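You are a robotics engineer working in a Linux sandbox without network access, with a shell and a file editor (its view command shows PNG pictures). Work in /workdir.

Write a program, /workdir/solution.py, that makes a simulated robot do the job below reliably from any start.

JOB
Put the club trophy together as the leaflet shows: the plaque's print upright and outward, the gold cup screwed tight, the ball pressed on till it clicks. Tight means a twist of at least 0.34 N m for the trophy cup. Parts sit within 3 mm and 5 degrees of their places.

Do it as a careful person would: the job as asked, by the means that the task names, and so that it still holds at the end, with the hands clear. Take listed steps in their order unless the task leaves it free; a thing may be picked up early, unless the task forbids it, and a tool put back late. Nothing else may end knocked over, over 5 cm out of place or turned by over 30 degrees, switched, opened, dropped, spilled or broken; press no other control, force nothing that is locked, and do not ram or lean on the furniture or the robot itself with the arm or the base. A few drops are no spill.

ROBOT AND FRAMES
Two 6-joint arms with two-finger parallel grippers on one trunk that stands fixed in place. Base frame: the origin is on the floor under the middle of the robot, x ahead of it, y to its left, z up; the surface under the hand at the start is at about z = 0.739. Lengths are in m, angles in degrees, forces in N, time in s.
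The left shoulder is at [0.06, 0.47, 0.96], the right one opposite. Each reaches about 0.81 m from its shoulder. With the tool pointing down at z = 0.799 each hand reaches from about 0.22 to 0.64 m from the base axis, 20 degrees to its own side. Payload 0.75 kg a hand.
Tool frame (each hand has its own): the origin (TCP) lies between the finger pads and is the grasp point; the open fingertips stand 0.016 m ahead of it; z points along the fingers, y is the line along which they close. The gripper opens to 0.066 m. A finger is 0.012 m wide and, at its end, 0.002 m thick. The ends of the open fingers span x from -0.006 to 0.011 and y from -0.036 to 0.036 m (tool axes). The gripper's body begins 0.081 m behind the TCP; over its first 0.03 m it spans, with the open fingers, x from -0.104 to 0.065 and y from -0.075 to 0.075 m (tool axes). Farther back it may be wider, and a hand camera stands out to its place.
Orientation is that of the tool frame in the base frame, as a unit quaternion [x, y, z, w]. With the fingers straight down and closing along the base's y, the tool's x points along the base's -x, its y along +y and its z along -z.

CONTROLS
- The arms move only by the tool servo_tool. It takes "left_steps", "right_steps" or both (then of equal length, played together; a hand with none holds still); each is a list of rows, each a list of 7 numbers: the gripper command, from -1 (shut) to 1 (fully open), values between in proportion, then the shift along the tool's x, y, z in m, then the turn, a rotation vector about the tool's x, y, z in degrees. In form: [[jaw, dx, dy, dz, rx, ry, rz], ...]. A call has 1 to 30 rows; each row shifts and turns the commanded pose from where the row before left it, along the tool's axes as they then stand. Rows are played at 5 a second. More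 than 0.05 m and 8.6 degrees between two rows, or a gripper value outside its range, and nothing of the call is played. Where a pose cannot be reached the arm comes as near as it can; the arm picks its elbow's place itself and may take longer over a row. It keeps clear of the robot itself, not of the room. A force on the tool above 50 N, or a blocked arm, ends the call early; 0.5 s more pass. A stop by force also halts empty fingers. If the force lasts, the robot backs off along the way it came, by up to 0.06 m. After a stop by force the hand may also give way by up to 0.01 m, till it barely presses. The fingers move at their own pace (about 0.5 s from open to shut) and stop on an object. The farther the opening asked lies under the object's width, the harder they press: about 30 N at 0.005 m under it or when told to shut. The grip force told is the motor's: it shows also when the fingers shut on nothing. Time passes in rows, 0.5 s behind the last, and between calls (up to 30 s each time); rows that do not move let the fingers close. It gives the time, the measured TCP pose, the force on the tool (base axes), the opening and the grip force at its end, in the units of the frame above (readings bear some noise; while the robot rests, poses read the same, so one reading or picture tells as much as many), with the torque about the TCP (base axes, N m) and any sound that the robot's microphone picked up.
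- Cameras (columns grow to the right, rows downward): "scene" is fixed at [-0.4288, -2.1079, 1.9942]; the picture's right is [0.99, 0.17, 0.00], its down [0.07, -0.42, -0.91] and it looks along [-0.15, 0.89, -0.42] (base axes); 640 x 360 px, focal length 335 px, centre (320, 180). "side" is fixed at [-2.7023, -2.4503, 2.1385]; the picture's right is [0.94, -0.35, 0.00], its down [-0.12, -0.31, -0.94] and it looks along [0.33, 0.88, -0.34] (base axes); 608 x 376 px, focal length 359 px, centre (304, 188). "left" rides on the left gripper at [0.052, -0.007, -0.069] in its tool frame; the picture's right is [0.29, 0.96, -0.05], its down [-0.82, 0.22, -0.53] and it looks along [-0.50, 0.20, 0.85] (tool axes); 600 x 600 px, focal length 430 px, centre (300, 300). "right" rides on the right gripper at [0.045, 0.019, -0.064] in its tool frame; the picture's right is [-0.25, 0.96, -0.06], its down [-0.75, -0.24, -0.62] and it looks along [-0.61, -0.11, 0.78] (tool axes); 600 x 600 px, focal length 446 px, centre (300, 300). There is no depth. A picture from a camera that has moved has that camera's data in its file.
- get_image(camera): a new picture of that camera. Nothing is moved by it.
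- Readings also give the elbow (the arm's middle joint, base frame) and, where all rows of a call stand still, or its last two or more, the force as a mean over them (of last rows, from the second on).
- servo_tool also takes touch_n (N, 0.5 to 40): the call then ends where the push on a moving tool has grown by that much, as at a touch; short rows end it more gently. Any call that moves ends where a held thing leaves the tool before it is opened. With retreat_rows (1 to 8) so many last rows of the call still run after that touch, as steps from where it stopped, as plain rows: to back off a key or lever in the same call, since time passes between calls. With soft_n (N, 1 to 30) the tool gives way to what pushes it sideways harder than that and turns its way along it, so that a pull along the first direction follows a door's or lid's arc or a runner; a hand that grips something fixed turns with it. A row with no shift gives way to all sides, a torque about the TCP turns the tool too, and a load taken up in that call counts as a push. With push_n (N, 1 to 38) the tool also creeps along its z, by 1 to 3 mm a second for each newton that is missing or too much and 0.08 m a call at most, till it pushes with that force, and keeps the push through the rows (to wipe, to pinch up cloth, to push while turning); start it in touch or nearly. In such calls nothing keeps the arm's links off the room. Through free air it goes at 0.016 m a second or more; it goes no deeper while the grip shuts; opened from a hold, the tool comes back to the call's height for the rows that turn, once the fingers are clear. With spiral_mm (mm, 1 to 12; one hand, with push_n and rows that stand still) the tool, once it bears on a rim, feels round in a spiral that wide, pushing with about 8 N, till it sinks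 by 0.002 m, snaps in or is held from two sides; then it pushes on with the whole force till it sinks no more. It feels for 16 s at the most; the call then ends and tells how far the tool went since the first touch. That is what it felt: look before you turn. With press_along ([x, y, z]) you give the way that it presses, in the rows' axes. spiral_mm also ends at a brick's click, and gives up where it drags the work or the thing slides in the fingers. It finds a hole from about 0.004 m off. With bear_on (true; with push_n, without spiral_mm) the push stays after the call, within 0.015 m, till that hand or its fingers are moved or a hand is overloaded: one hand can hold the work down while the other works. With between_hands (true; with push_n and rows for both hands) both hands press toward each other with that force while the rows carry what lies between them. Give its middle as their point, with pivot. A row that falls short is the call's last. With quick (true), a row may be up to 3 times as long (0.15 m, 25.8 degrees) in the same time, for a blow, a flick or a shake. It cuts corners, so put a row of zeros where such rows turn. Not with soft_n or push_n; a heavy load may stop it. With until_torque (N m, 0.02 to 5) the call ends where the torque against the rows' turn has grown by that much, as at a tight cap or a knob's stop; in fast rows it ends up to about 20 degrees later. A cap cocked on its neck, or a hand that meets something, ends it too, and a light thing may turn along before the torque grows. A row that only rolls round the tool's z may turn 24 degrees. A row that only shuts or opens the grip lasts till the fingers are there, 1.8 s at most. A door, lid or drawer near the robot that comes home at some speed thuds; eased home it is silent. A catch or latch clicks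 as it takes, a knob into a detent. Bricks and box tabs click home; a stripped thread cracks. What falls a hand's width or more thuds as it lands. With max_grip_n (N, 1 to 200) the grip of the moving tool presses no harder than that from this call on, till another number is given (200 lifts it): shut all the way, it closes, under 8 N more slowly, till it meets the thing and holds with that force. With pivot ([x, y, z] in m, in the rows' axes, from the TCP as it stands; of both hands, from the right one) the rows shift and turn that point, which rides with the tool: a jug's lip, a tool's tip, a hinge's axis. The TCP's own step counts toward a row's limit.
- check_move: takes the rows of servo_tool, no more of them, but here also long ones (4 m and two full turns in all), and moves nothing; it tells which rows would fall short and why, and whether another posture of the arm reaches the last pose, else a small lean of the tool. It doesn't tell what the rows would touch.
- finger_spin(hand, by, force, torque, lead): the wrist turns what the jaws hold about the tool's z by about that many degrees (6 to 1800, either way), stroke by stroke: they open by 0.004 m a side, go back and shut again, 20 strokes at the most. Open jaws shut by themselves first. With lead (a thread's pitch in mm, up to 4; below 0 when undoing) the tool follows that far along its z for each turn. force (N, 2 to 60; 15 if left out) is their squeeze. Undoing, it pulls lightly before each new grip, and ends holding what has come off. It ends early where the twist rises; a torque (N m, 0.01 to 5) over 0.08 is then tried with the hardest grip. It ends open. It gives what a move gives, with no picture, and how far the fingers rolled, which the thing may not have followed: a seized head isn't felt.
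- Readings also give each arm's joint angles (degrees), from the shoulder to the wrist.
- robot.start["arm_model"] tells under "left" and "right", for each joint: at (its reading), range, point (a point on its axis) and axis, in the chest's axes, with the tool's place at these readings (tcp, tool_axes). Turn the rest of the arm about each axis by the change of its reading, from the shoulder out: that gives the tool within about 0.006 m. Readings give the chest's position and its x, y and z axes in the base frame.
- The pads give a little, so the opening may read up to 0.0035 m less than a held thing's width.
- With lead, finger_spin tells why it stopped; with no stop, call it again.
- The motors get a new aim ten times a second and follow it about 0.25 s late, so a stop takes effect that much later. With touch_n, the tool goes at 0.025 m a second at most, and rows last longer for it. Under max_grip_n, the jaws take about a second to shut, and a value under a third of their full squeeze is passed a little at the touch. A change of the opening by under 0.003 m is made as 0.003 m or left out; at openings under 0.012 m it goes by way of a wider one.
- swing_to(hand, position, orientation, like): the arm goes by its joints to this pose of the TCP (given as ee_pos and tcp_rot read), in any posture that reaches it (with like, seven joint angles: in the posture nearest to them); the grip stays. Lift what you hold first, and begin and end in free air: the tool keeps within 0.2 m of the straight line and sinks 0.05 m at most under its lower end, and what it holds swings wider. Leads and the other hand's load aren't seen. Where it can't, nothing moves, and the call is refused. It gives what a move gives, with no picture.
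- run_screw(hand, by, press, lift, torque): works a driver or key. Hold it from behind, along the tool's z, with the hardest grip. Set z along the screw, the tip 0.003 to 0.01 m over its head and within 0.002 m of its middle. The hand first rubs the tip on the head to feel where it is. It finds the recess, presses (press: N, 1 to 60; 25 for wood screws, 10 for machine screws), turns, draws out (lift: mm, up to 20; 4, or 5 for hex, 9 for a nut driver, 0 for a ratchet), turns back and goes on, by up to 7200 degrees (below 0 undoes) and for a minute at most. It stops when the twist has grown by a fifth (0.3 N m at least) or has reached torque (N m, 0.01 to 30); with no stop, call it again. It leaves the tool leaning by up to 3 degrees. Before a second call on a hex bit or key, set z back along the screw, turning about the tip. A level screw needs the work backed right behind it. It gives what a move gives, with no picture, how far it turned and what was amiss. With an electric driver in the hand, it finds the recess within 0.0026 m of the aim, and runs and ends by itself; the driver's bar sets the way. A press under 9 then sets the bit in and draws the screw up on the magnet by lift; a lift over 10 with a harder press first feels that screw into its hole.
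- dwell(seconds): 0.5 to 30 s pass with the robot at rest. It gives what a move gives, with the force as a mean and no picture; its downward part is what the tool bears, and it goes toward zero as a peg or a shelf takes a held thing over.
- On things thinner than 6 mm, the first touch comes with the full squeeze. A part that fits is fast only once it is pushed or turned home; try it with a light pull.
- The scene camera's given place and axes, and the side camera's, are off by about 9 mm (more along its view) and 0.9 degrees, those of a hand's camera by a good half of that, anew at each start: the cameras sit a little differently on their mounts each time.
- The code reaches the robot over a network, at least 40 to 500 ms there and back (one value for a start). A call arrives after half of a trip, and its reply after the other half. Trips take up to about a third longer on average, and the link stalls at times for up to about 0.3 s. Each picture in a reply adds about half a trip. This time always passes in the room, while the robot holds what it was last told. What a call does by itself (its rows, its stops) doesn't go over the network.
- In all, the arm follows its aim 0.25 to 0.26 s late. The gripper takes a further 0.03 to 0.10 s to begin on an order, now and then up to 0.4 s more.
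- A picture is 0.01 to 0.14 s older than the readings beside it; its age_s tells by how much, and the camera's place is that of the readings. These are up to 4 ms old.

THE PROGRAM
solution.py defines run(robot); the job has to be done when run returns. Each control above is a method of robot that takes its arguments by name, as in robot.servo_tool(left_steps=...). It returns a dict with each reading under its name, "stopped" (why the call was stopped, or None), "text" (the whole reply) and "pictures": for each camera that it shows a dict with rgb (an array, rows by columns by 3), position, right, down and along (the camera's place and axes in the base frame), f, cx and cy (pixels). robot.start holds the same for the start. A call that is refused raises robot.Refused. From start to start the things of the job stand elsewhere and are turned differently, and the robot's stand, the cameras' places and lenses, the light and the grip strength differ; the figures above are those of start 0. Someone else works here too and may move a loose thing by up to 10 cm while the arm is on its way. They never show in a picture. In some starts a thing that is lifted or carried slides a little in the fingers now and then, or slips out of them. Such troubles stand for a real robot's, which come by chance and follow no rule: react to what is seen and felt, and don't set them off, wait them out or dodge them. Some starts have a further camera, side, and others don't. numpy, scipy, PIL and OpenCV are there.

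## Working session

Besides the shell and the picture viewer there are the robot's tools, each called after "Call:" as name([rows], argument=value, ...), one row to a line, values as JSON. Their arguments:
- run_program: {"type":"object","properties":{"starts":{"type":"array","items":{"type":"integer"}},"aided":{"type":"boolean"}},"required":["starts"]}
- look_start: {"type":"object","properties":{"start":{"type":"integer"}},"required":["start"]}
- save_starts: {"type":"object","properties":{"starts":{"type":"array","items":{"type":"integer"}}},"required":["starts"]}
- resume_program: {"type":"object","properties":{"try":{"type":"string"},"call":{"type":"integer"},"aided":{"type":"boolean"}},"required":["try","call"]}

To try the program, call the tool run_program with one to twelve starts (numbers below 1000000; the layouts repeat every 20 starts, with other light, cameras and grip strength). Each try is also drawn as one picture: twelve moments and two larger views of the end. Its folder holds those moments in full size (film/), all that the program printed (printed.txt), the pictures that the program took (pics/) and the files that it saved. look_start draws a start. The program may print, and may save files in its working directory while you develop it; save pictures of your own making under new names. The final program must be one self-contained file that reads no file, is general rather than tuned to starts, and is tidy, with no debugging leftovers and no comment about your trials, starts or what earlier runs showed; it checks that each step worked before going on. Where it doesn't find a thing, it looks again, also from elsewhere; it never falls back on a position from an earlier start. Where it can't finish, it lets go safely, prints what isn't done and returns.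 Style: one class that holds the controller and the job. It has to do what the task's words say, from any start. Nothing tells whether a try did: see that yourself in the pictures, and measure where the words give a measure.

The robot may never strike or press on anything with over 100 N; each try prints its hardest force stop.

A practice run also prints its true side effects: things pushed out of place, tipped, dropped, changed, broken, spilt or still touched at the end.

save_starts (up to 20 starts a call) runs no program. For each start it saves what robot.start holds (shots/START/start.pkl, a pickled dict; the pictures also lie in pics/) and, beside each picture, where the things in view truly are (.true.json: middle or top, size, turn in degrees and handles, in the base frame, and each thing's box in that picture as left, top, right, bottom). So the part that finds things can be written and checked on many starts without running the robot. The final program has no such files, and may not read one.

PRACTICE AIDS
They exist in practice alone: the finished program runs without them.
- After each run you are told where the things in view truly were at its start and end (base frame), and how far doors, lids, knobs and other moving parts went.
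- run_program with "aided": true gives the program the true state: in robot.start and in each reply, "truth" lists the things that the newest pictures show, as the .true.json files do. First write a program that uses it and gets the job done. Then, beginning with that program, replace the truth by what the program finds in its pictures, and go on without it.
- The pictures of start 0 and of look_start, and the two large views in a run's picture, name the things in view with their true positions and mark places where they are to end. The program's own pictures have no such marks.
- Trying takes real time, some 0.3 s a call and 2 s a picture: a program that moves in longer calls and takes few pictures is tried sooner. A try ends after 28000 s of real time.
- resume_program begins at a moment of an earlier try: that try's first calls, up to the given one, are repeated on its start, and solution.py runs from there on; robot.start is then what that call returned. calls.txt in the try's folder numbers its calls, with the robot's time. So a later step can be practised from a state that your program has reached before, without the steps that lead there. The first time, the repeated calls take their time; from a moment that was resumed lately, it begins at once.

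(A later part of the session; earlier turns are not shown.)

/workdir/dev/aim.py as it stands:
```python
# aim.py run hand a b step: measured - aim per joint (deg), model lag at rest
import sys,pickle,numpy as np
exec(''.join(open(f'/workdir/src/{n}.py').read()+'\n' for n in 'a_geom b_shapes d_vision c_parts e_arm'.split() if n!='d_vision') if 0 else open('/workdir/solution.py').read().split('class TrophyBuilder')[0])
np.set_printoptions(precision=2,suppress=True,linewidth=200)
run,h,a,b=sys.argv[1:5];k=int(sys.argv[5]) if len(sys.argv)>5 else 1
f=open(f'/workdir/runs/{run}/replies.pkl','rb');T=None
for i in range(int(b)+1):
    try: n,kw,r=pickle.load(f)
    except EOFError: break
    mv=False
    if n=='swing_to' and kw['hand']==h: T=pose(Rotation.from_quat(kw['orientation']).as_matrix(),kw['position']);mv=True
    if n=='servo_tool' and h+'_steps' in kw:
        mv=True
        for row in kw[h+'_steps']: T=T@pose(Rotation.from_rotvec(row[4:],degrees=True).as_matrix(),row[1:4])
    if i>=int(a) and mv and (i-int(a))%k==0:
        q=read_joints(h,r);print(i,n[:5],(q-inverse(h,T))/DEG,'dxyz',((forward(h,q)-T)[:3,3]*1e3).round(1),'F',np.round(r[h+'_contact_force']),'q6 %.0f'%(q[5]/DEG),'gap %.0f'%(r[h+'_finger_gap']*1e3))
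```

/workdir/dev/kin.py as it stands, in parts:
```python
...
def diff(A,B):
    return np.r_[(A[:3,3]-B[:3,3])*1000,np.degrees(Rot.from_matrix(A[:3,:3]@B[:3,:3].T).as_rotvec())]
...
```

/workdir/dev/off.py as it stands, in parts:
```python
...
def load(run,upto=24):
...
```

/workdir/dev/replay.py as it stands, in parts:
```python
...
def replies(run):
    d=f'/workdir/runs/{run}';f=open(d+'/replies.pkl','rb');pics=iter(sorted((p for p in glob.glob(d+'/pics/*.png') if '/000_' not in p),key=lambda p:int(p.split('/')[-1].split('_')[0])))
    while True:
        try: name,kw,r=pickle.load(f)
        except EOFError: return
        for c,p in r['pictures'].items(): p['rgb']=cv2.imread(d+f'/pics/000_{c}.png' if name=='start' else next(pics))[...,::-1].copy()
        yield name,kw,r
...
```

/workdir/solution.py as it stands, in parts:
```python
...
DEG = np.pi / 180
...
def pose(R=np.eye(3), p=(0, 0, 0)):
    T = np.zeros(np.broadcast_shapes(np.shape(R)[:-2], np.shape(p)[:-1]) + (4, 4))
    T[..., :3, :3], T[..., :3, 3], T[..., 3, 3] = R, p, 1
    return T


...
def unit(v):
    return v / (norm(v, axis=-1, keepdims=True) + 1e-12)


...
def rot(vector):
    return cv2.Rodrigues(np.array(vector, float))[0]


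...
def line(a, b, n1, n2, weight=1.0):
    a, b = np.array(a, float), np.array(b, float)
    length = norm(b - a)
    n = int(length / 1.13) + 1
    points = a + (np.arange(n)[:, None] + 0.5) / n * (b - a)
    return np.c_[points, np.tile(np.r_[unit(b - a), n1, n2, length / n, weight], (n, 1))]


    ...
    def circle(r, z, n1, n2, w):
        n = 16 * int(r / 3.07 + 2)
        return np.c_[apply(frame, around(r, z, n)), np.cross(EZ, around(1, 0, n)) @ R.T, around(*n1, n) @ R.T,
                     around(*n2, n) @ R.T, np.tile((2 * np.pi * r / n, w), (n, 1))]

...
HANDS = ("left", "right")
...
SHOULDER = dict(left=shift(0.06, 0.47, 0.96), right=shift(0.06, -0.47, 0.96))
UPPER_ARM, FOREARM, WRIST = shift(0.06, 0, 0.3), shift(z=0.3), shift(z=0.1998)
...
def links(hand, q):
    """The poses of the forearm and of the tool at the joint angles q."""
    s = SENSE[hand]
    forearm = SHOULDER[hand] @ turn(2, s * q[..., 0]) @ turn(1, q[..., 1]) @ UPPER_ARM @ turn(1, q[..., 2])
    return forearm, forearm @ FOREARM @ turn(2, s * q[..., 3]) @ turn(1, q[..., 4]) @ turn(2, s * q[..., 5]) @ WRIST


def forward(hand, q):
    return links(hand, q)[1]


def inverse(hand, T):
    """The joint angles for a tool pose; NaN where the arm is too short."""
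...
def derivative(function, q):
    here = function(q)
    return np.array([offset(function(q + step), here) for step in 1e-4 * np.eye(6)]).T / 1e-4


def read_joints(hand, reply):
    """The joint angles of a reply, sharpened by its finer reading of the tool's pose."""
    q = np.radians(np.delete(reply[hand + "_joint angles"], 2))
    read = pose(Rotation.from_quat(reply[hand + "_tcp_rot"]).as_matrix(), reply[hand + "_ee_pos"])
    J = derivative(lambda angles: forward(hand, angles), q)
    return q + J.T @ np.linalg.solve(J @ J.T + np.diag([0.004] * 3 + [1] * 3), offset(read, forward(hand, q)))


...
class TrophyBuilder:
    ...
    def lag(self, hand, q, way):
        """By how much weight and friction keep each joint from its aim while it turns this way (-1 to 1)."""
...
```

```bash
cd /workdir && cat > dev/lagstat.py <<'E'
import sys,pickle,glob,numpy as np
exec(open('/workdir/solution.py').read().split('class TrophyBuilder')[0])
rows=[]
for run in sorted(glob.glob('/workdir/runs/0*/replies.pkl')):
    name=run.split('/')[-2]
    f=open(run,'rb');T={};prev=None;i=-1
    while 1:
        try: n,kw,r=pickle.load(f)
        except Exception: break
        i+=1
        if n=='swing_to': T[kw['hand']]=pose(Rotation.from_quat(kw['orientation']).as_matrix(),kw['position'])
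        if n in('finger_spin','run_screw'): T.pop(kw['hand'],None)
        if n=='servo_tool':
            for h in HANDS:
                if h+'_steps' in kw and h in T:
                    Ts=[T[h]]
                    for row in kw[h+'_steps']: Ts.append(Ts[-1]@pose(Rotation.from_rotvec(row[4:],degrees=True).as_matrix(),row[1:4]))
                    T[h]=Ts[-1]
                    if r['stopped'] or 'approached as far' in r['text'] or set(kw)-{h+'_steps'}: T={};break
                    q=read_joints(h,r);q0=read_joints(h,prev);A=inverse(h,np.array(Ts))
                    d=np.diff(A,axis=0);last=np.zeros(6)
                    for j in range(6):
                        k=np.flatnonzero(np.abs(d[:,j])>1e-5)
                        if len(k):
                            s=np.sign(d[k[-1],j]);m=k[-1]
                            while m>=0 and d[m,j]*s>=-1e-5: last[j]+=d[m,j];m-=1
                    fo,to=links(h,q);el=fo[:3,3];wr=(fo@FOREARM)[:3,3];sh=SHOULDER[h][:3,3];u=unit((wr-sh)*(1,1,0))
                    rows.append((name,h,i,q,q-A[-1],last,q-q0,[(el-sh)@u,(wr-sh)@u,(to[:3,3]-sh)@u],r[h+'_finger_gap'],r[h+'_finger_force'],r[h+'_contact_force'],r['t']))
        if 'left_ee_pos' in r: prev=r
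pickle.dump(rows,open('/tmp/lag.pkl','wb'));print(len(rows))
E
python dev/lagstat.py && cat > /tmp/p.py <<'E'
import pickle,numpy as np,cv2
R=pickle.load(open('/tmp/lag.pkl','rb'));D=np.pi/180
keys=[k for k in sorted({(r[0],r[1]) for r in R}) if k[0]>='019']
im=np.full((4*230,4*320,3),255,np.uint8)
import sys;j=int(sys.argv[1])
for n,k in enumerate(keys[:16]):
    ox,oy=n%4*320,n//4*230
    cv2.putText(im,' '.join(k),(ox+5,oy+14),0,.45,(0,0,0))
    for y in (-1,0,1,2,3): cv2.line(im,(ox,oy+170-y*50),(ox+310,oy+170-y*50),(200,200,200) if y else (0,0,0))
    for r in R:
        if (r[0],r[1])==k and abs(r[5][j])>3*D and abs(r[6][j])>.3*D:
            x=r[7][1]-r[7][0] if j==2 else r[7][1]*.6
            x=x*900 if len(sys.argv)<3 else r[11]/4
            cv2.circle(im,(int(ox+x),int(oy+170-r[4][j]/D*50)),2,(0,0,255) if r[5][j]>0 else (255,0,0),-1)
cv2.imwrite('/tmp/m.png',im)
E
python /tmp/p.py 2
```

```text
4600
```

View /tmp/m.png

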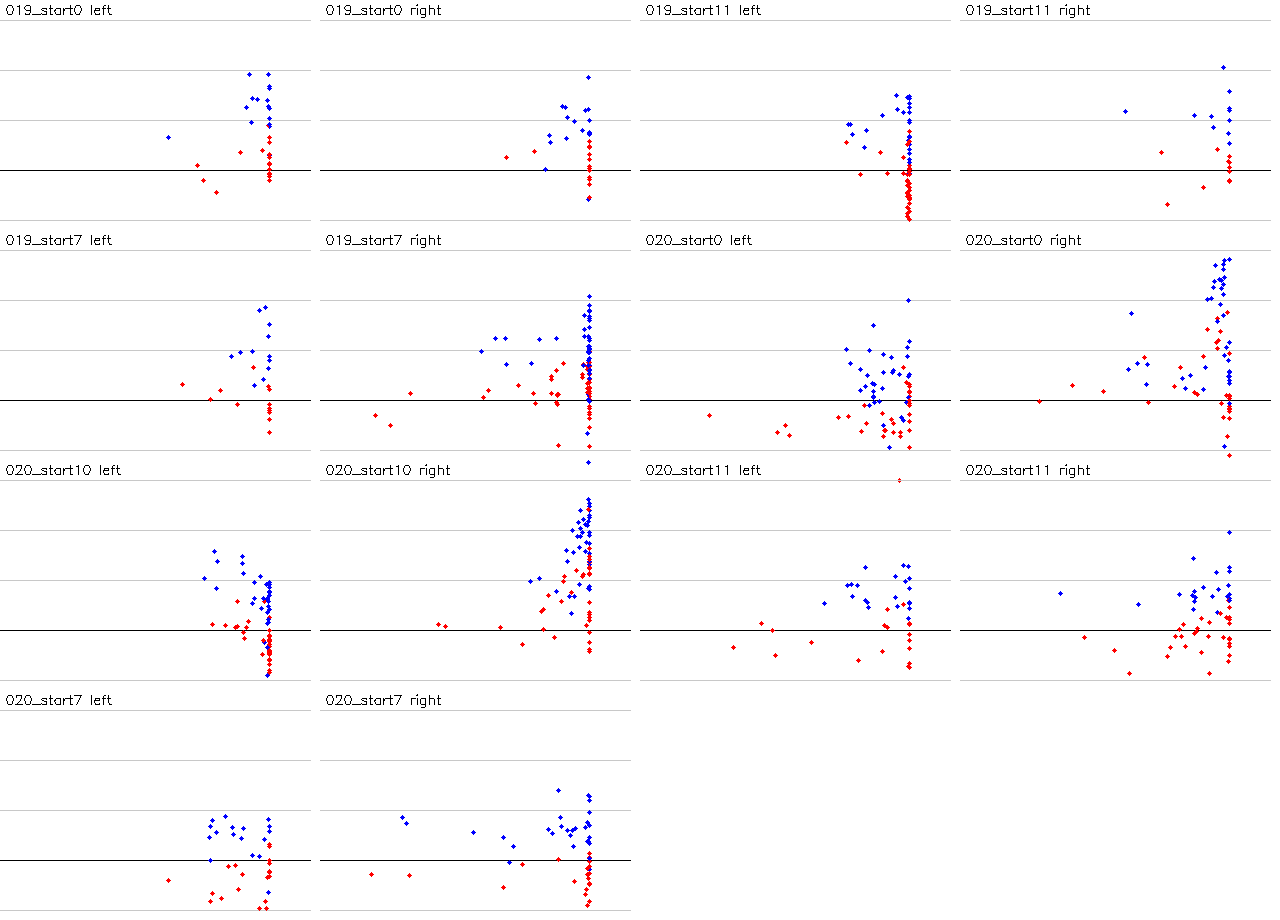

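```bash
cd /workdir && cat > /tmp/q.py <<'E'
import pickle,numpy as np,cv2
R=pickle.load(open('/tmp/lag.pkl','rb'));D=np.pi/180
im=np.full((3*260,4*320,3),255,np.uint8)
for row,j in enumerate((1,2,4)):
  S=[r for r in R if abs(r[5][j])>4*D and abs(r[6][j])>2*D and r[9]<5]
  feats=dict(q1=lambda r:r[3][1],q2=lambda r:r[3][2],q4=lambda r:r[3][4],t=lambda r:r[11])
  for n,(k,f) in enumerate(feats.items()):
    ox,oy=n*320,row*260
    x=np.array([f(r) for r in S]);cv2.putText(im,'lag%d vs %s %.2f..%.2f'%(j,k,x.min(),x.max()),(ox+5,oy+14),0,.45,(0,0,0));x=(x-x.min())/np.ptp(x)*300
    for y in (-1,0,1,2,3): cv2.line(im,(ox,oy+190-y*50),(ox+310,oy+190-y*50),(200,200,200) if y else (0,0,0))
    for r,u in zip(S,x): cv2.circle(im,(int(ox+u),int(oy+190-r[4][j]/D*50)),1,(0,0,255) if r[5][j]>0 else (255,0,0),-1)
cv2.imwrite('/tmp/m.png',im)
E
python /tmp/q.py
```

```text
(no output)
```

View /tmp/m.png

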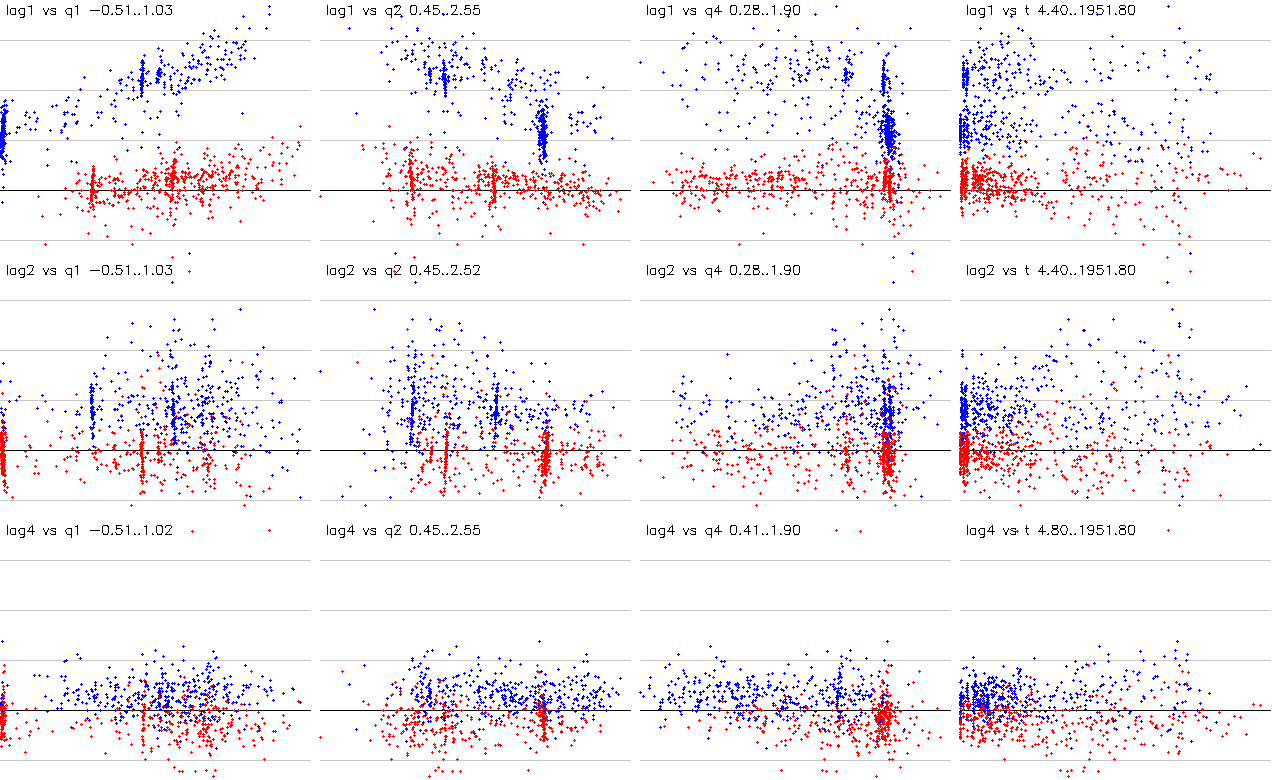

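```bash
cd /workdir && sed -i "s/r\[h+'_contact_force'\],r\['t'\]))/r[h+'_contact_force'],r['t'],r[h+'_moment'],len(Ts)-1))/" dev/lagstat.py && python dev/lagstat.py && cat > /tmp/q.py <<'E'
import pickle,numpy as np,cv2
exec(open('/workdir/solution.py').read().split('class TrophyBuilder')[0])
np.set_printoptions(precision=2,suppress=True,linewidth=200)
R=pickle.load(open('/tmp/lag.pkl','rb'));D=np.pi/180
J=np.array([derivative(lambda a:forward(r[1],a),r[3]) for r in R])
tau=np.array([j.T@np.r_[r[10],r[12]] for j,r in zip(J,R)]);L=np.array([r[4] for r in R]);lev=np.array([r[7] for r in R])
res=np.zeros_like(L)
for j in range(6):
    X=np.c_[tau[:,j],lev,np.ones(len(R))];c=np.linalg.lstsq(X,L[:,j]/D,rcond=None)[0];res[:,j]=L[:,j]-X@c*D;print(j,c,'res',res[:,j].std()/D,'sd',L[:,j].std()/D)
pickle.dump((J,tau,res),open('/tmp/res.pkl','wb'))
im=np.full((3*260,2*640,3),255,np.uint8)
for n,k in enumerate([('020_start10','right'),('020_start10','left'),('020_start0','right'),('020_start0','left'),('020_start7','right'),('020_start11','right')]):
    ox,oy=n%2*640,n//2*260;cv2.putText(im,' '.join(k),(ox+5,oy+14),0,.45,(0,0,0))
    for y in (-1,0,1,2): cv2.line(im,(ox,oy+170-y*60),(ox+630,oy+170-y*60),(200,200,200) if y else (0,0,0))
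    I=[i for i,r in enumerate(R) if r[:2]==k]
    for j,c in ((2,(0,0,255)),(4,(255,0,0)),(0,(0,160,0))):
        cv2.polylines(im,[np.int32([(ox+m*630/len(I),oy+170-res[i,j]/D*60) for m,i in enumerate(I)])],False,c)
cv2.imwrite('/tmp/m.png',im)
E
python /tmp/q.py
```

```text
4600
0 [ 0.15 -0.57  1.32 -0.77 -0.1 ] res 0.22044623256244758 sd 0.2339471842196051
1 [ 0.27 -3.14  1.36  2.77 -0.42] res 0.8027151879721663 sd 1.4371431306969646
2 [ 0.15 -1.73  1.35  0.73 -0.12] res 0.693461074563333 sd 0.8488938413101161
3 [ 0.44 -0.09  0.2  -0.16 -0.02] res 0.2629486482565674 sd 0.29332005240992143
4 [ 0.05  1.05 -1.63  0.68  0.19] res 0.48197943550293737 sd 0.4871881349551218
5 [ 4.63 -0.46 -0.33  0.69 -0.13] res 0.3713120258779703 sd 0.5177627401791001
```

View /tmp/m.png

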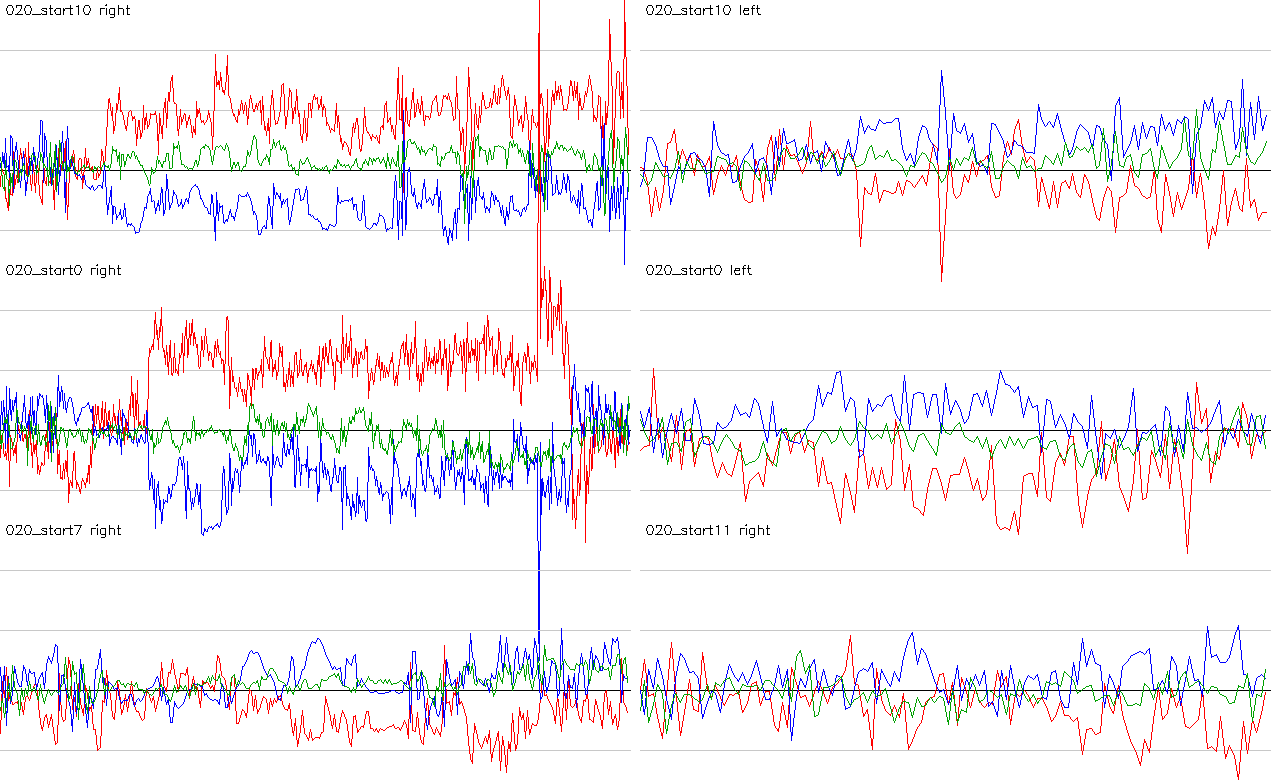

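```bash
cd /workdir && sed -n '262,264p' runs/020_start10/calls.txt | cut -c1-600; cat > /tmp/r.py <<'E'
import sys,pickle,glob,numpy as np
exec(open('/workdir/solution.py').read().split('class TrophyBuilder')[0])
np.set_printoptions(precision=3,suppress=True,linewidth=200)
data=[]
for run in sorted(glob.glob('/workdir/runs/0[12]*/replies.pkl'))[-12:]:
    f=open(run,'rb');L=[]
    while 1:
        try: n,kw,r=pickle.load(f)
        except Exception: break
        if n in('swing_to','servo_tool'):
            e={}
            for h in HANDS:
                if h+'_steps' in kw:
                    q=read_joints(h,r);fo,to=links(h,q);el=fo[:3,3];wr=(fo@FOREARM)[:3,3];sh=SHOULDER[h][:3,3];u=unit((wr-sh)*(1,1,0))
                    e[h]=q,derivative(lambda a:forward(h,a),q).T@np.r_[r[h+'_contact_force'],r[h+'_moment']],[(el-sh)@u,(wr-sh)@u,(to[:3,3]-sh)@u]
            L.append((n,kw,r['stopped'] or 'approached as far' in r['text'],e))
    data.append(L)
pickle.dump(data,open('/tmp/rows.pkl','wb'))
def test(fn):
    E=[];X=[]
    for L in data:
        T={}
        for n,kw,st,e in L:
            if n=='swing_to': T[kw['hand']]=pose(Rotation.from_quat(kw['orientation']).as_matrix(),kw['position']);continue
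            if st: T={};continue
            for h in e:
                if h in T:
                    T[h]=fn(T[h],np.array(kw[h+'_steps'])[:,1:]);q,tau,lev=e[h];E.append(q-inverse(h,T[h]));X.append(np.r_[tau,lev,1])
    E,X=np.array(E)/DEG,np.array(X);ok=np.isfinite(E).all(1);E,X=E[ok],X[ok]
    return np.abs(E-X@np.linalg.lstsq(X,E,rcond=None)[0]).mean(0)
def mk(dp,da):
    def fn(T,rows):
        for r in rows: T=T@pose(rot(r[3:].round(da)*DEG),r[:3].round(dp))
        return T
    return fn
for dp,da in ((9,9),(5,9),(4,9),(3,9),(9,2),(9,1),(4,1),(4,2)): print(dp,da,test(mk(dp,da)))
E
python /tmp/r.py
```

```text
262 522.8 s servo_tool
263 525.9 s servo_tool
264 527.2 s servo_tool
9 9 [0.16  0.455 0.526 0.188 0.362 0.294]
5 9 [0.159 0.456 0.535 0.188 0.366 0.295]
4 9 [0.13  0.405 0.282 0.177 0.245 0.271]
3 9 [0.969 1.62  2.95  0.351 1.835 1.228]
9 2 [0.145 0.443 0.48  0.164 0.326 0.251]
9 1 [0.309 0.748 1.141 0.672 1.151 1.414]
4 1 [0.295 0.708 1.034 0.659 1.059 1.399]
4 2 [0.12  0.397 0.241 0.156 0.213 0.202]
```

```bash
cd /workdir
sed -i 's/Rotation.from_rotvec(row\[4:\],degrees=True).as_matrix(),row\[1:4\])/Rotation.from_rotvec(np.round(row[4:],2),degrees=True).as_matrix(),np.round(row[1:4],4))/' dev/lagstat.py dev/aim.py && python dev/lagstat.py && python /tmp/q.py && cp /tmp/m.png /tmp/m1.png && cat > /tmp/s.py <<'E'
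import pickle,numpy as np,cv2
exec(open('/workdir/solution.py').read().split('class TrophyBuilder')[0])
np.set_printoptions(precision=2,suppress=True,linewidth=200)
R=pickle.load(open('/tmp/lag.pkl','rb'));D=np.pi/180
def rob(X,y):
    w=np.ones(len(y))
    for _ in range(20):
        c=np.linalg.lstsq(X*w[:,None],y*w,rcond=None)[0];e=y-X@c;s=1.48*np.median(np.abs(e));w=1/np.sqrt(1+(e/2/s)**2)
    return c,s,e
for lo,hi in ((2,999),(.15,1)):
  print('moves',lo,hi)
  for j in range(6):
    S=[r for r in R if lo*D<abs(r[6][j])<hi*D and r[5][j]*r[6][j]>0 and abs(r[5][j])>lo*D and r[9]<5 and norm(r[10])<12]
    lev=np.array([.8*r[7][1]+.2*r[7][2] for r in S]);way=np.sign([r[5][j] for r in S]);y=np.array([r[4][j] for r in S])/D
    hl=np.array([r[7][2]-r[7][1] for r in S]);el=np.array([r[7][1]-r[7][0] for r in S])
    l={1:lev,2:el+.3*hl,4:hl}.get(j,0*lev)
    c,s,e=rob(np.c_[way*0+1,l,-way,-way*l],y);print(j,len(S),'sag',c[:2],'fric',c[2:],'sd %.2f'%s)
E
python /tmp/s.py
```

```text
4600
0 [ 0.16 -0.22  0.4  -0.29 -0.01] res 0.17293370178856454 sd 0.189604561697106
1 [nan nan nan nan nan] res nan sd nan
2 [nan nan nan nan nan] res nan sd nan
3 [nan nan nan nan nan] res nan sd nan
4 [nan nan nan nan nan] res nan sd nan
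5 [nan nan nan nan nan] res nan sd nanTraceback (most recent call last):
  File "/tmp/q.py", line 17, in <module>
    cv2.polylines(im,[np.int32([(ox+m*630/len(I),oy+170-res[i,j]/D*60) for m,i in enumerate(I)])],False,c)
                      ~~~~~~~~^^^^^^^^^^^^^^^^^^^^^^^^^^^^^^^^^^^^^^^^^^^^^^^^^^^^^^^^^^^^^^^^^^
ValueError: cannot convert float NaN to integer
python3.13: can't open file '/tmp/s.py': [Errno 2] No such file or directory
```

View /tmp/m1.png

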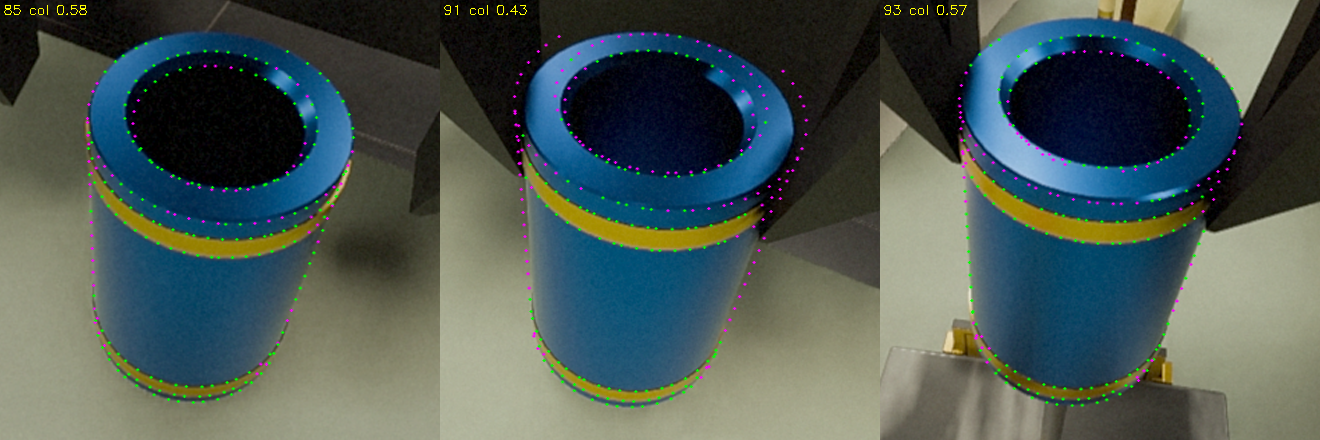

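```bash
cd /workdir && sed -i 's/^pickle.dump(rows,/rows=[r for r in rows if np.isfinite(r[4]).all() and np.isfinite(r[5]).all()];pickle.dump(rows,/' dev/lagstat.py && python dev/lagstat.py; python /tmp/q.py; cat > /tmp/s.py <<'E'
import pickle,numpy as np,cv2
exec(open('/workdir/solution.py').read().split('class TrophyBuilder')[0])
np.set_printoptions(precision=2,suppress=True,linewidth=200)
R=pickle.load(open('/tmp/lag.pkl','rb'));D=np.pi/180
def rob(X,y):
    w=np.ones(len(y))
    for _ in range(20):
        c=np.linalg.lstsq(X*w[:,None],y*w,rcond=None)[0];e=y-X@c;s=1.48*np.median(np.abs(e));w=1/np.sqrt(1+(e/2/s)**2)
    return c,s,e
for lo,hi in ((2,999),(.15,1.5)):
  print('moves',lo,hi)
  for j in range(6):
    S=[r for r in R if lo*D<abs(r[6][j])<hi*D and r[5][j]*r[6][j]>0 and abs(r[5][j])>lo*D and r[9]<5 and norm(r[10])<12]
    lev=np.array([.8*r[7][1]+.2*r[7][2] for r in S]);way=np.sign([r[5][j] for r in S]);y=np.array([r[4][j] for r in S])/D
    hl=np.array([r[7][2]-r[7][1] for r in S]);el=np.array([r[7][1]-r[7][0] for r in S])
    l={1:lev,2:el+.3*hl,4:hl}.get(j,0*lev)
    c,s,e=rob(np.c_[way*0+1,l,-way,-way*l],y)
    G={}
    for r,x,w in zip(S,e,way): G.setdefault((r[0].split('_')[1],r[1],w),[]).append(x)
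    m=[np.median(v) for v in G.values() if len(v)>8];wi=[1.48*np.median(np.abs(v-np.median(v))) for v in G.values() if len(v)>8]
    print(j,len(S),'sag',c[:2],'fric',c[2:],'sd %.2f between %.2f (max %.2f) within %.2f'%(s,np.std(m),np.abs(m).max(),np.mean(wi)))
E
python /tmp/s.py
```

```text
4597
0 [ 0.16 -0.22  0.4  -0.29 -0.01] res 0.17292690031075778 sd 0.18962482382363446
1 [ 0.26 -3.56  2.33  2.27 -0.42] res 0.7599447956996828 sd 1.3939691492248572
2 [ 0.17 -0.9   0.41  0.44  0.04] res 0.3425054472506868 sd 0.6328541420222725
3 [ 0.43 -0.5   0.73 -0.23 -0.14] res 0.21837479402401092 sd 0.2528688423142212
4 [ 0.04  0.75 -1.31  0.97  0.09] res 0.2913683339083464 sd 0.3000568095352625
5 [ 4.37  0.   -0.25  0.    0.07] res 0.27436503009935015 sd 0.43762424596595756
moves 2 999
0 933 sag [-0.02  0.  ] fric [0.17 0.  ] sd 0.14 between 0.04 (max 0.11) within 0.14
1 1090 sag [-0.18  3.36] fric [0.29 1.76] sd 0.17 between 0.07 (max 0.22) within 0.16
2 1094 sag [0.2  0.42] fric [ 0.51 -0.21] sd 0.23 between 0.07 (max 0.20) within 0.24
3 837 sag [-0.  0.] fric [0.21 0.  ] sd 0.20 between 0.06 (max 0.12) within 0.18
4 991 sag [0.04 0.37] fric [ 0.24 -0.58] sd 0.21 between 0.04 (max 0.08) within 0.21
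5 1036 sag [-0.04  0.  ] fric [0.24 0.  ] sd 0.22 between 0.05 (max 0.10) within 0.22
moves 0.15 1.5
0 260 sag [-0.02  0.  ] fric [0.13 0.  ] sd 0.09 between 0.04 (max 0.11) within 0.09
1 293 sag [-0.24  3.47] fric [0.2  1.88] sd 0.14 between 0.05 (max 0.09) within 0.14
2 244 sag [-0.06  1.27] fric [ 0.5  -0.79] sd 0.21 between 0.05 (max 0.10) within 0.23
3 351 sag [-0.01  0.  ] fric [0.08 0.  ] sd 0.17 between 0.10 (max 0.29) within 0.15
4 411 sag [0.07 0.15] fric [0.17 0.26] sd 0.17 between 0.06 (max 0.17) within 0.20
5 291 sag [-0.03  0.  ] fric [0.1 0. ] sd 0.21 between 0.06 (max 0.12) within 0.21
```

View /tmp/m.png

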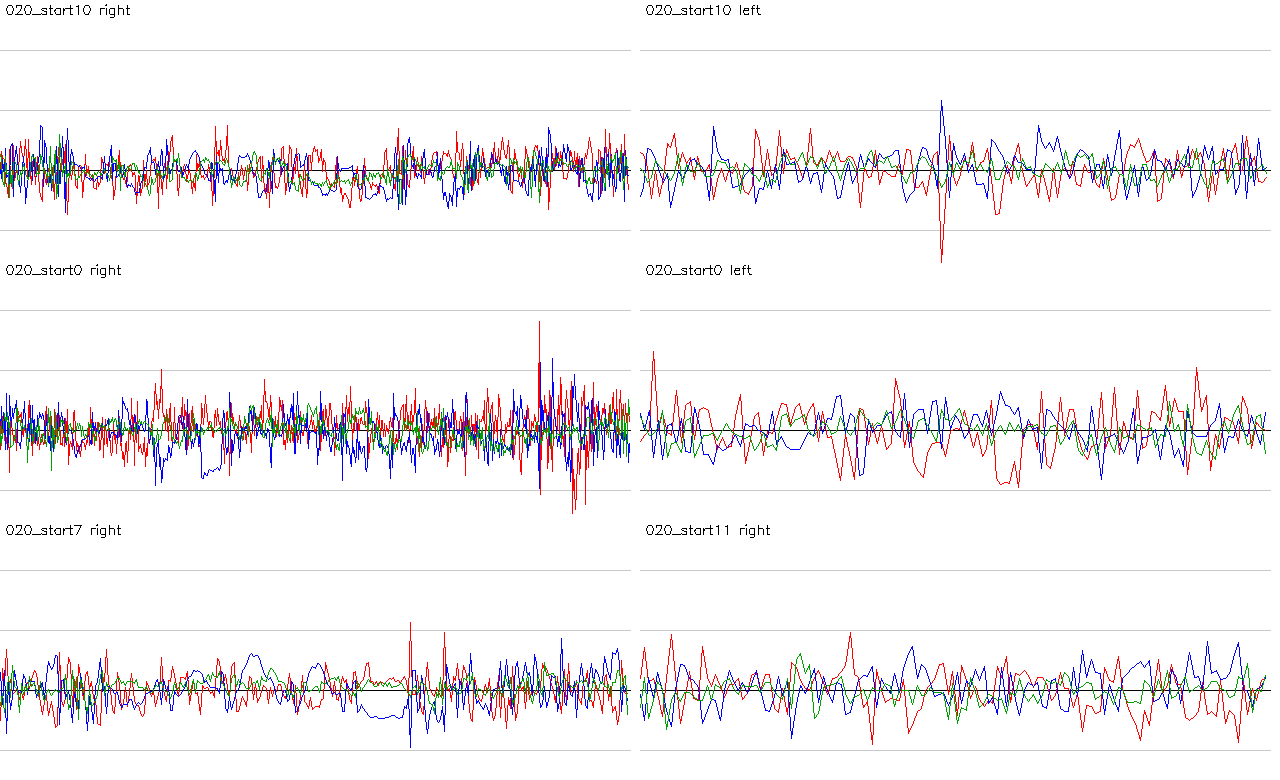

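```bash
cd /workdir && cat > /tmp/k.py <<'E'
import pickle,numpy as np
np.set_printoptions(precision=2,suppress=True,linewidth=200)
R=pickle.load(open('/tmp/lag.pkl','rb'));J,tau,res=pickle.load(open('/tmp/res.pkl','rb'));D=np.pi/180
L=np.array([r[4] for r in R]);q=np.array([r[3] for r in R]);F=np.array([r[10] for r in R])
same=np.array([R[i][:2]==R[i+1][:2] for i in range(len(R)-1)])&(np.abs(np.diff(q,axis=0)[:,:5]).max(1)<3*D)
dL,dt=np.diff(L,axis=0)[same],np.diff(tau,axis=0)[same]
for j in range(6):
    for thr in (.7,1.2):
        m=np.abs(dL[:,j])>thr*D
        if m.sum()>3: print(j,thr,m.sum(),'k',np.percentile(dt[m,j]/dL[m,j],[25,50,75]))
    print('  corr',np.corrcoef(dL[:,j],dt[:,j])[0,1].round(2),'sd tau',dt[:,j].std().round(2),'k',(dL[:,j]@dt[:,j]/(dL[:,j]@dL[:,j])).round())
E
python /tmp/k.py; awk '$1>=863 && $1<=916' runs/020_start0/log.txt | cut -c1-175
```

```text
0 0.7 6 k [164.29 193.59 197.38]
  corr 0.38 sd tau 0.51 k 84.0
1 0.7 704 k [10.16 39.89 88.66]
1 1.2 466 k [10.97 39.11 84.87]
  corr 0.53 sd tau 2.06 k 70.0
2 0.7 183 k [ 37.53 152.27 274.62]
2 1.2 41 k [  8.38 107.51 218.63]
  corr 0.43 sd tau 1.84 k 130.0
3 0.7 20 k [ 2.28 14.16 42.64]
  corr 0.34 sd tau 0.22 k 23.0
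4 0.7 83 k [-18.01  43.67 113.22]
4 1.2 9 k [-14.61 -10.24  -6.7 ]
  corr 0.16 sd tau 0.88 k 30.0
5 0.7 84 k [ 2.41  6.55 12.32]
5 1.2 24 k [11.72 12.48 13.46]
  corr 0.62 sd tau 0.06 k 7.0
863 look left  bas(0.5 s0.62 d0.5) cup(0.6 s0.74 d0.6) bal(0.7 s0.80 d2.1) 
863 == seated? ball True [-1.8 -0.7 1.3 | -0.7 0.7 0.0]
863 == pick first cue right cost 0.0 tilt 10 [ -0.   0. 146.] at [ 559. -181.  826.] up 1.00 t 1451 cpu 129
867 look right  fir(0.9 s0.78 d1.0) 
868  glide [-1.5 -0.2 -4.7 | -0.5 0.6 0.1] F [-4.2, -2.7, 0.6] gap 19.9 
869 look right  fir(0.9 s0.74 d0.3) 
870  settle 1 [2.7 0.7 1.1 | 0.3 0.5 -0.1] -> [-0.5 0.6 -0.9 | 0.1 -0.2 -0.1]
871  glide [-1.6 -0.7 2.3 | 0.2 -0.2 -0.0] F [0.8, 0.3, 1.6] gap 19.9 
876  settle 5 [1.3 0.1 -4.5 | -0.1 -0.3 0.0] -> [0.2 0.1 -0.2 | 0.0 -0.3 0.4]
878  glide [-1.7 -0.0 0.8 | -0.2 0.1 -0.0] F [0.3, 0.5, -3.0] gap 4.7 [-63.0 112.1 -22.6 | 0.1 -22.3 0.0]
879 look right  fir(0.6 s0.83 d2.0) first cue [-61.6 111.5 -20.1 | -0.1 -23.5 0.0]
879 == insert right first cue t 1477 cpu 129
881 look right  fir(0.7 s0.80 d1.7) first cue [2.3 -4.1 50.4 | -2.2 -0.9 0.0]
883 look left  bas(0.6 s0.65 d0.9) pla(0.6 s0.70 d3.9!) col(0.5 s0.76 d0.5) dis(0.8 s0.76 d0.2) cup(0.8 s0.56 d0.8) bal(0.7 s0.67 d1.4) fir(0.7 s0.79 d2.1) first cue [2.7 -4.2
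886 look left  bas(0.5 s0.67 d1.0) pla(0.5 s0.65 d3.2) col(0.7 s0.77 d0.2) dis(0.8 s0.65 d0.2) cup(-0.9 s0.52 d0.0) bal(0.7 s0.76 d1.0) fir(0.7 s0.69 d1.0) first cue [3.1 -4.2
887  glide [-2.3 0.9 -2.0 | -0.4 0.0 0.1] F [-1.5, -2.2, 0.9] gap 4.7 [3.0 -0.5 30.1 | 0.3 -0.1 0.0]
890  settle 3 [-2.8 1.1 1.9 | -0.3 0.2 -0.0] -> [0.2 0.3 -1.0 | 0.1 0.0 -0.0]
891 look left  bas(0.5 s0.68 d0.1) fir(0.7 s0.71 d8.7!) first cue [-8.0 2.3 20.4 | 0.5 2.7 -0.0]
897  settle 6 [7.3 -4.0 -7.9 | -1.1 -2.5 -0.0] -> [0.0 -0.3 1.0 | 0.1 -0.6 0.4]
898  glide [-1.2 -1.7 -0.2 | 0.0 0.2 -0.2] F [-4.3, -3.3, 0.1] gap 4.7 [2.1 1.4 18.6 | 0.0 -0.2 0.0]
899 look left  bas(0.5 s0.66 d0.3) fir(0.7 s0.81 d1.9) first cue [-0.2 1.9 17.6 | 0.2 0.6 -0.0]
900  glide [-0.6 3.4 10.9 | 1.1 -0.8 0.0] F [-6.4, -5.4, 9.4] gap 4.7 [-7.3 -5.9 13.7 | -0.9 1.1 0.0]
901  glide [0.1 3.5 12.4 | 1.4 -1.1 0.4] F [-2.6, 0.8, 11.2] gap 5.1 [-9.3 -6.7 10.9 | -1.2 1.4 0.0]
902  glide [-0.9 2.8 13.6 | 1.3 -0.9 0.2] F [-2.4, 1.3, 15.1] gap 5.1 [-8.2 -5.9 10.8 | -1.1 1.2 0.0]
904  glide [-0.8 -1.4 -0.3 | -0.3 0.2 -0.0] F [-3.8, -4.0, 0.1] gap 4.7 [2.0 1.7 -1.9 | 0.2 -0.3 0.0]
905 look left  bas(0.6 s0.65 d14.9!) fir(0.7 s0.78 d2.9!) first cue [14.9 10.8 4.8 | 4.1 0.7 -0.0]
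905 == release right first cue base t 1530 cpu 134
907  glide [-1.2 -1.5 -1.4 | -0.3 0.2 0.0] F [0.8, 1.6, -3.2] gap 19.9 
907 == seated first cue t 1534 cpu 134
910 look right  bas(0.5 s0.76 d1.7) fir(-1.0 s0.15 d0.0) 
912 look left  bas(0.5 s0.70 d0.5) fir(-1.0 s0.26 d0.0) 
915 look right  bas(0.5 s0.69 d0.9) fir(-1.0 s0.19 d0.0) 
915 XX seated RuntimeError("the first cue isn't where it was") < lose
```

```bash
cd /workdir && python dev/pics.py 020_start0 3 430 883 886 891 899 905 881 -f
```

```text
(no output)
```

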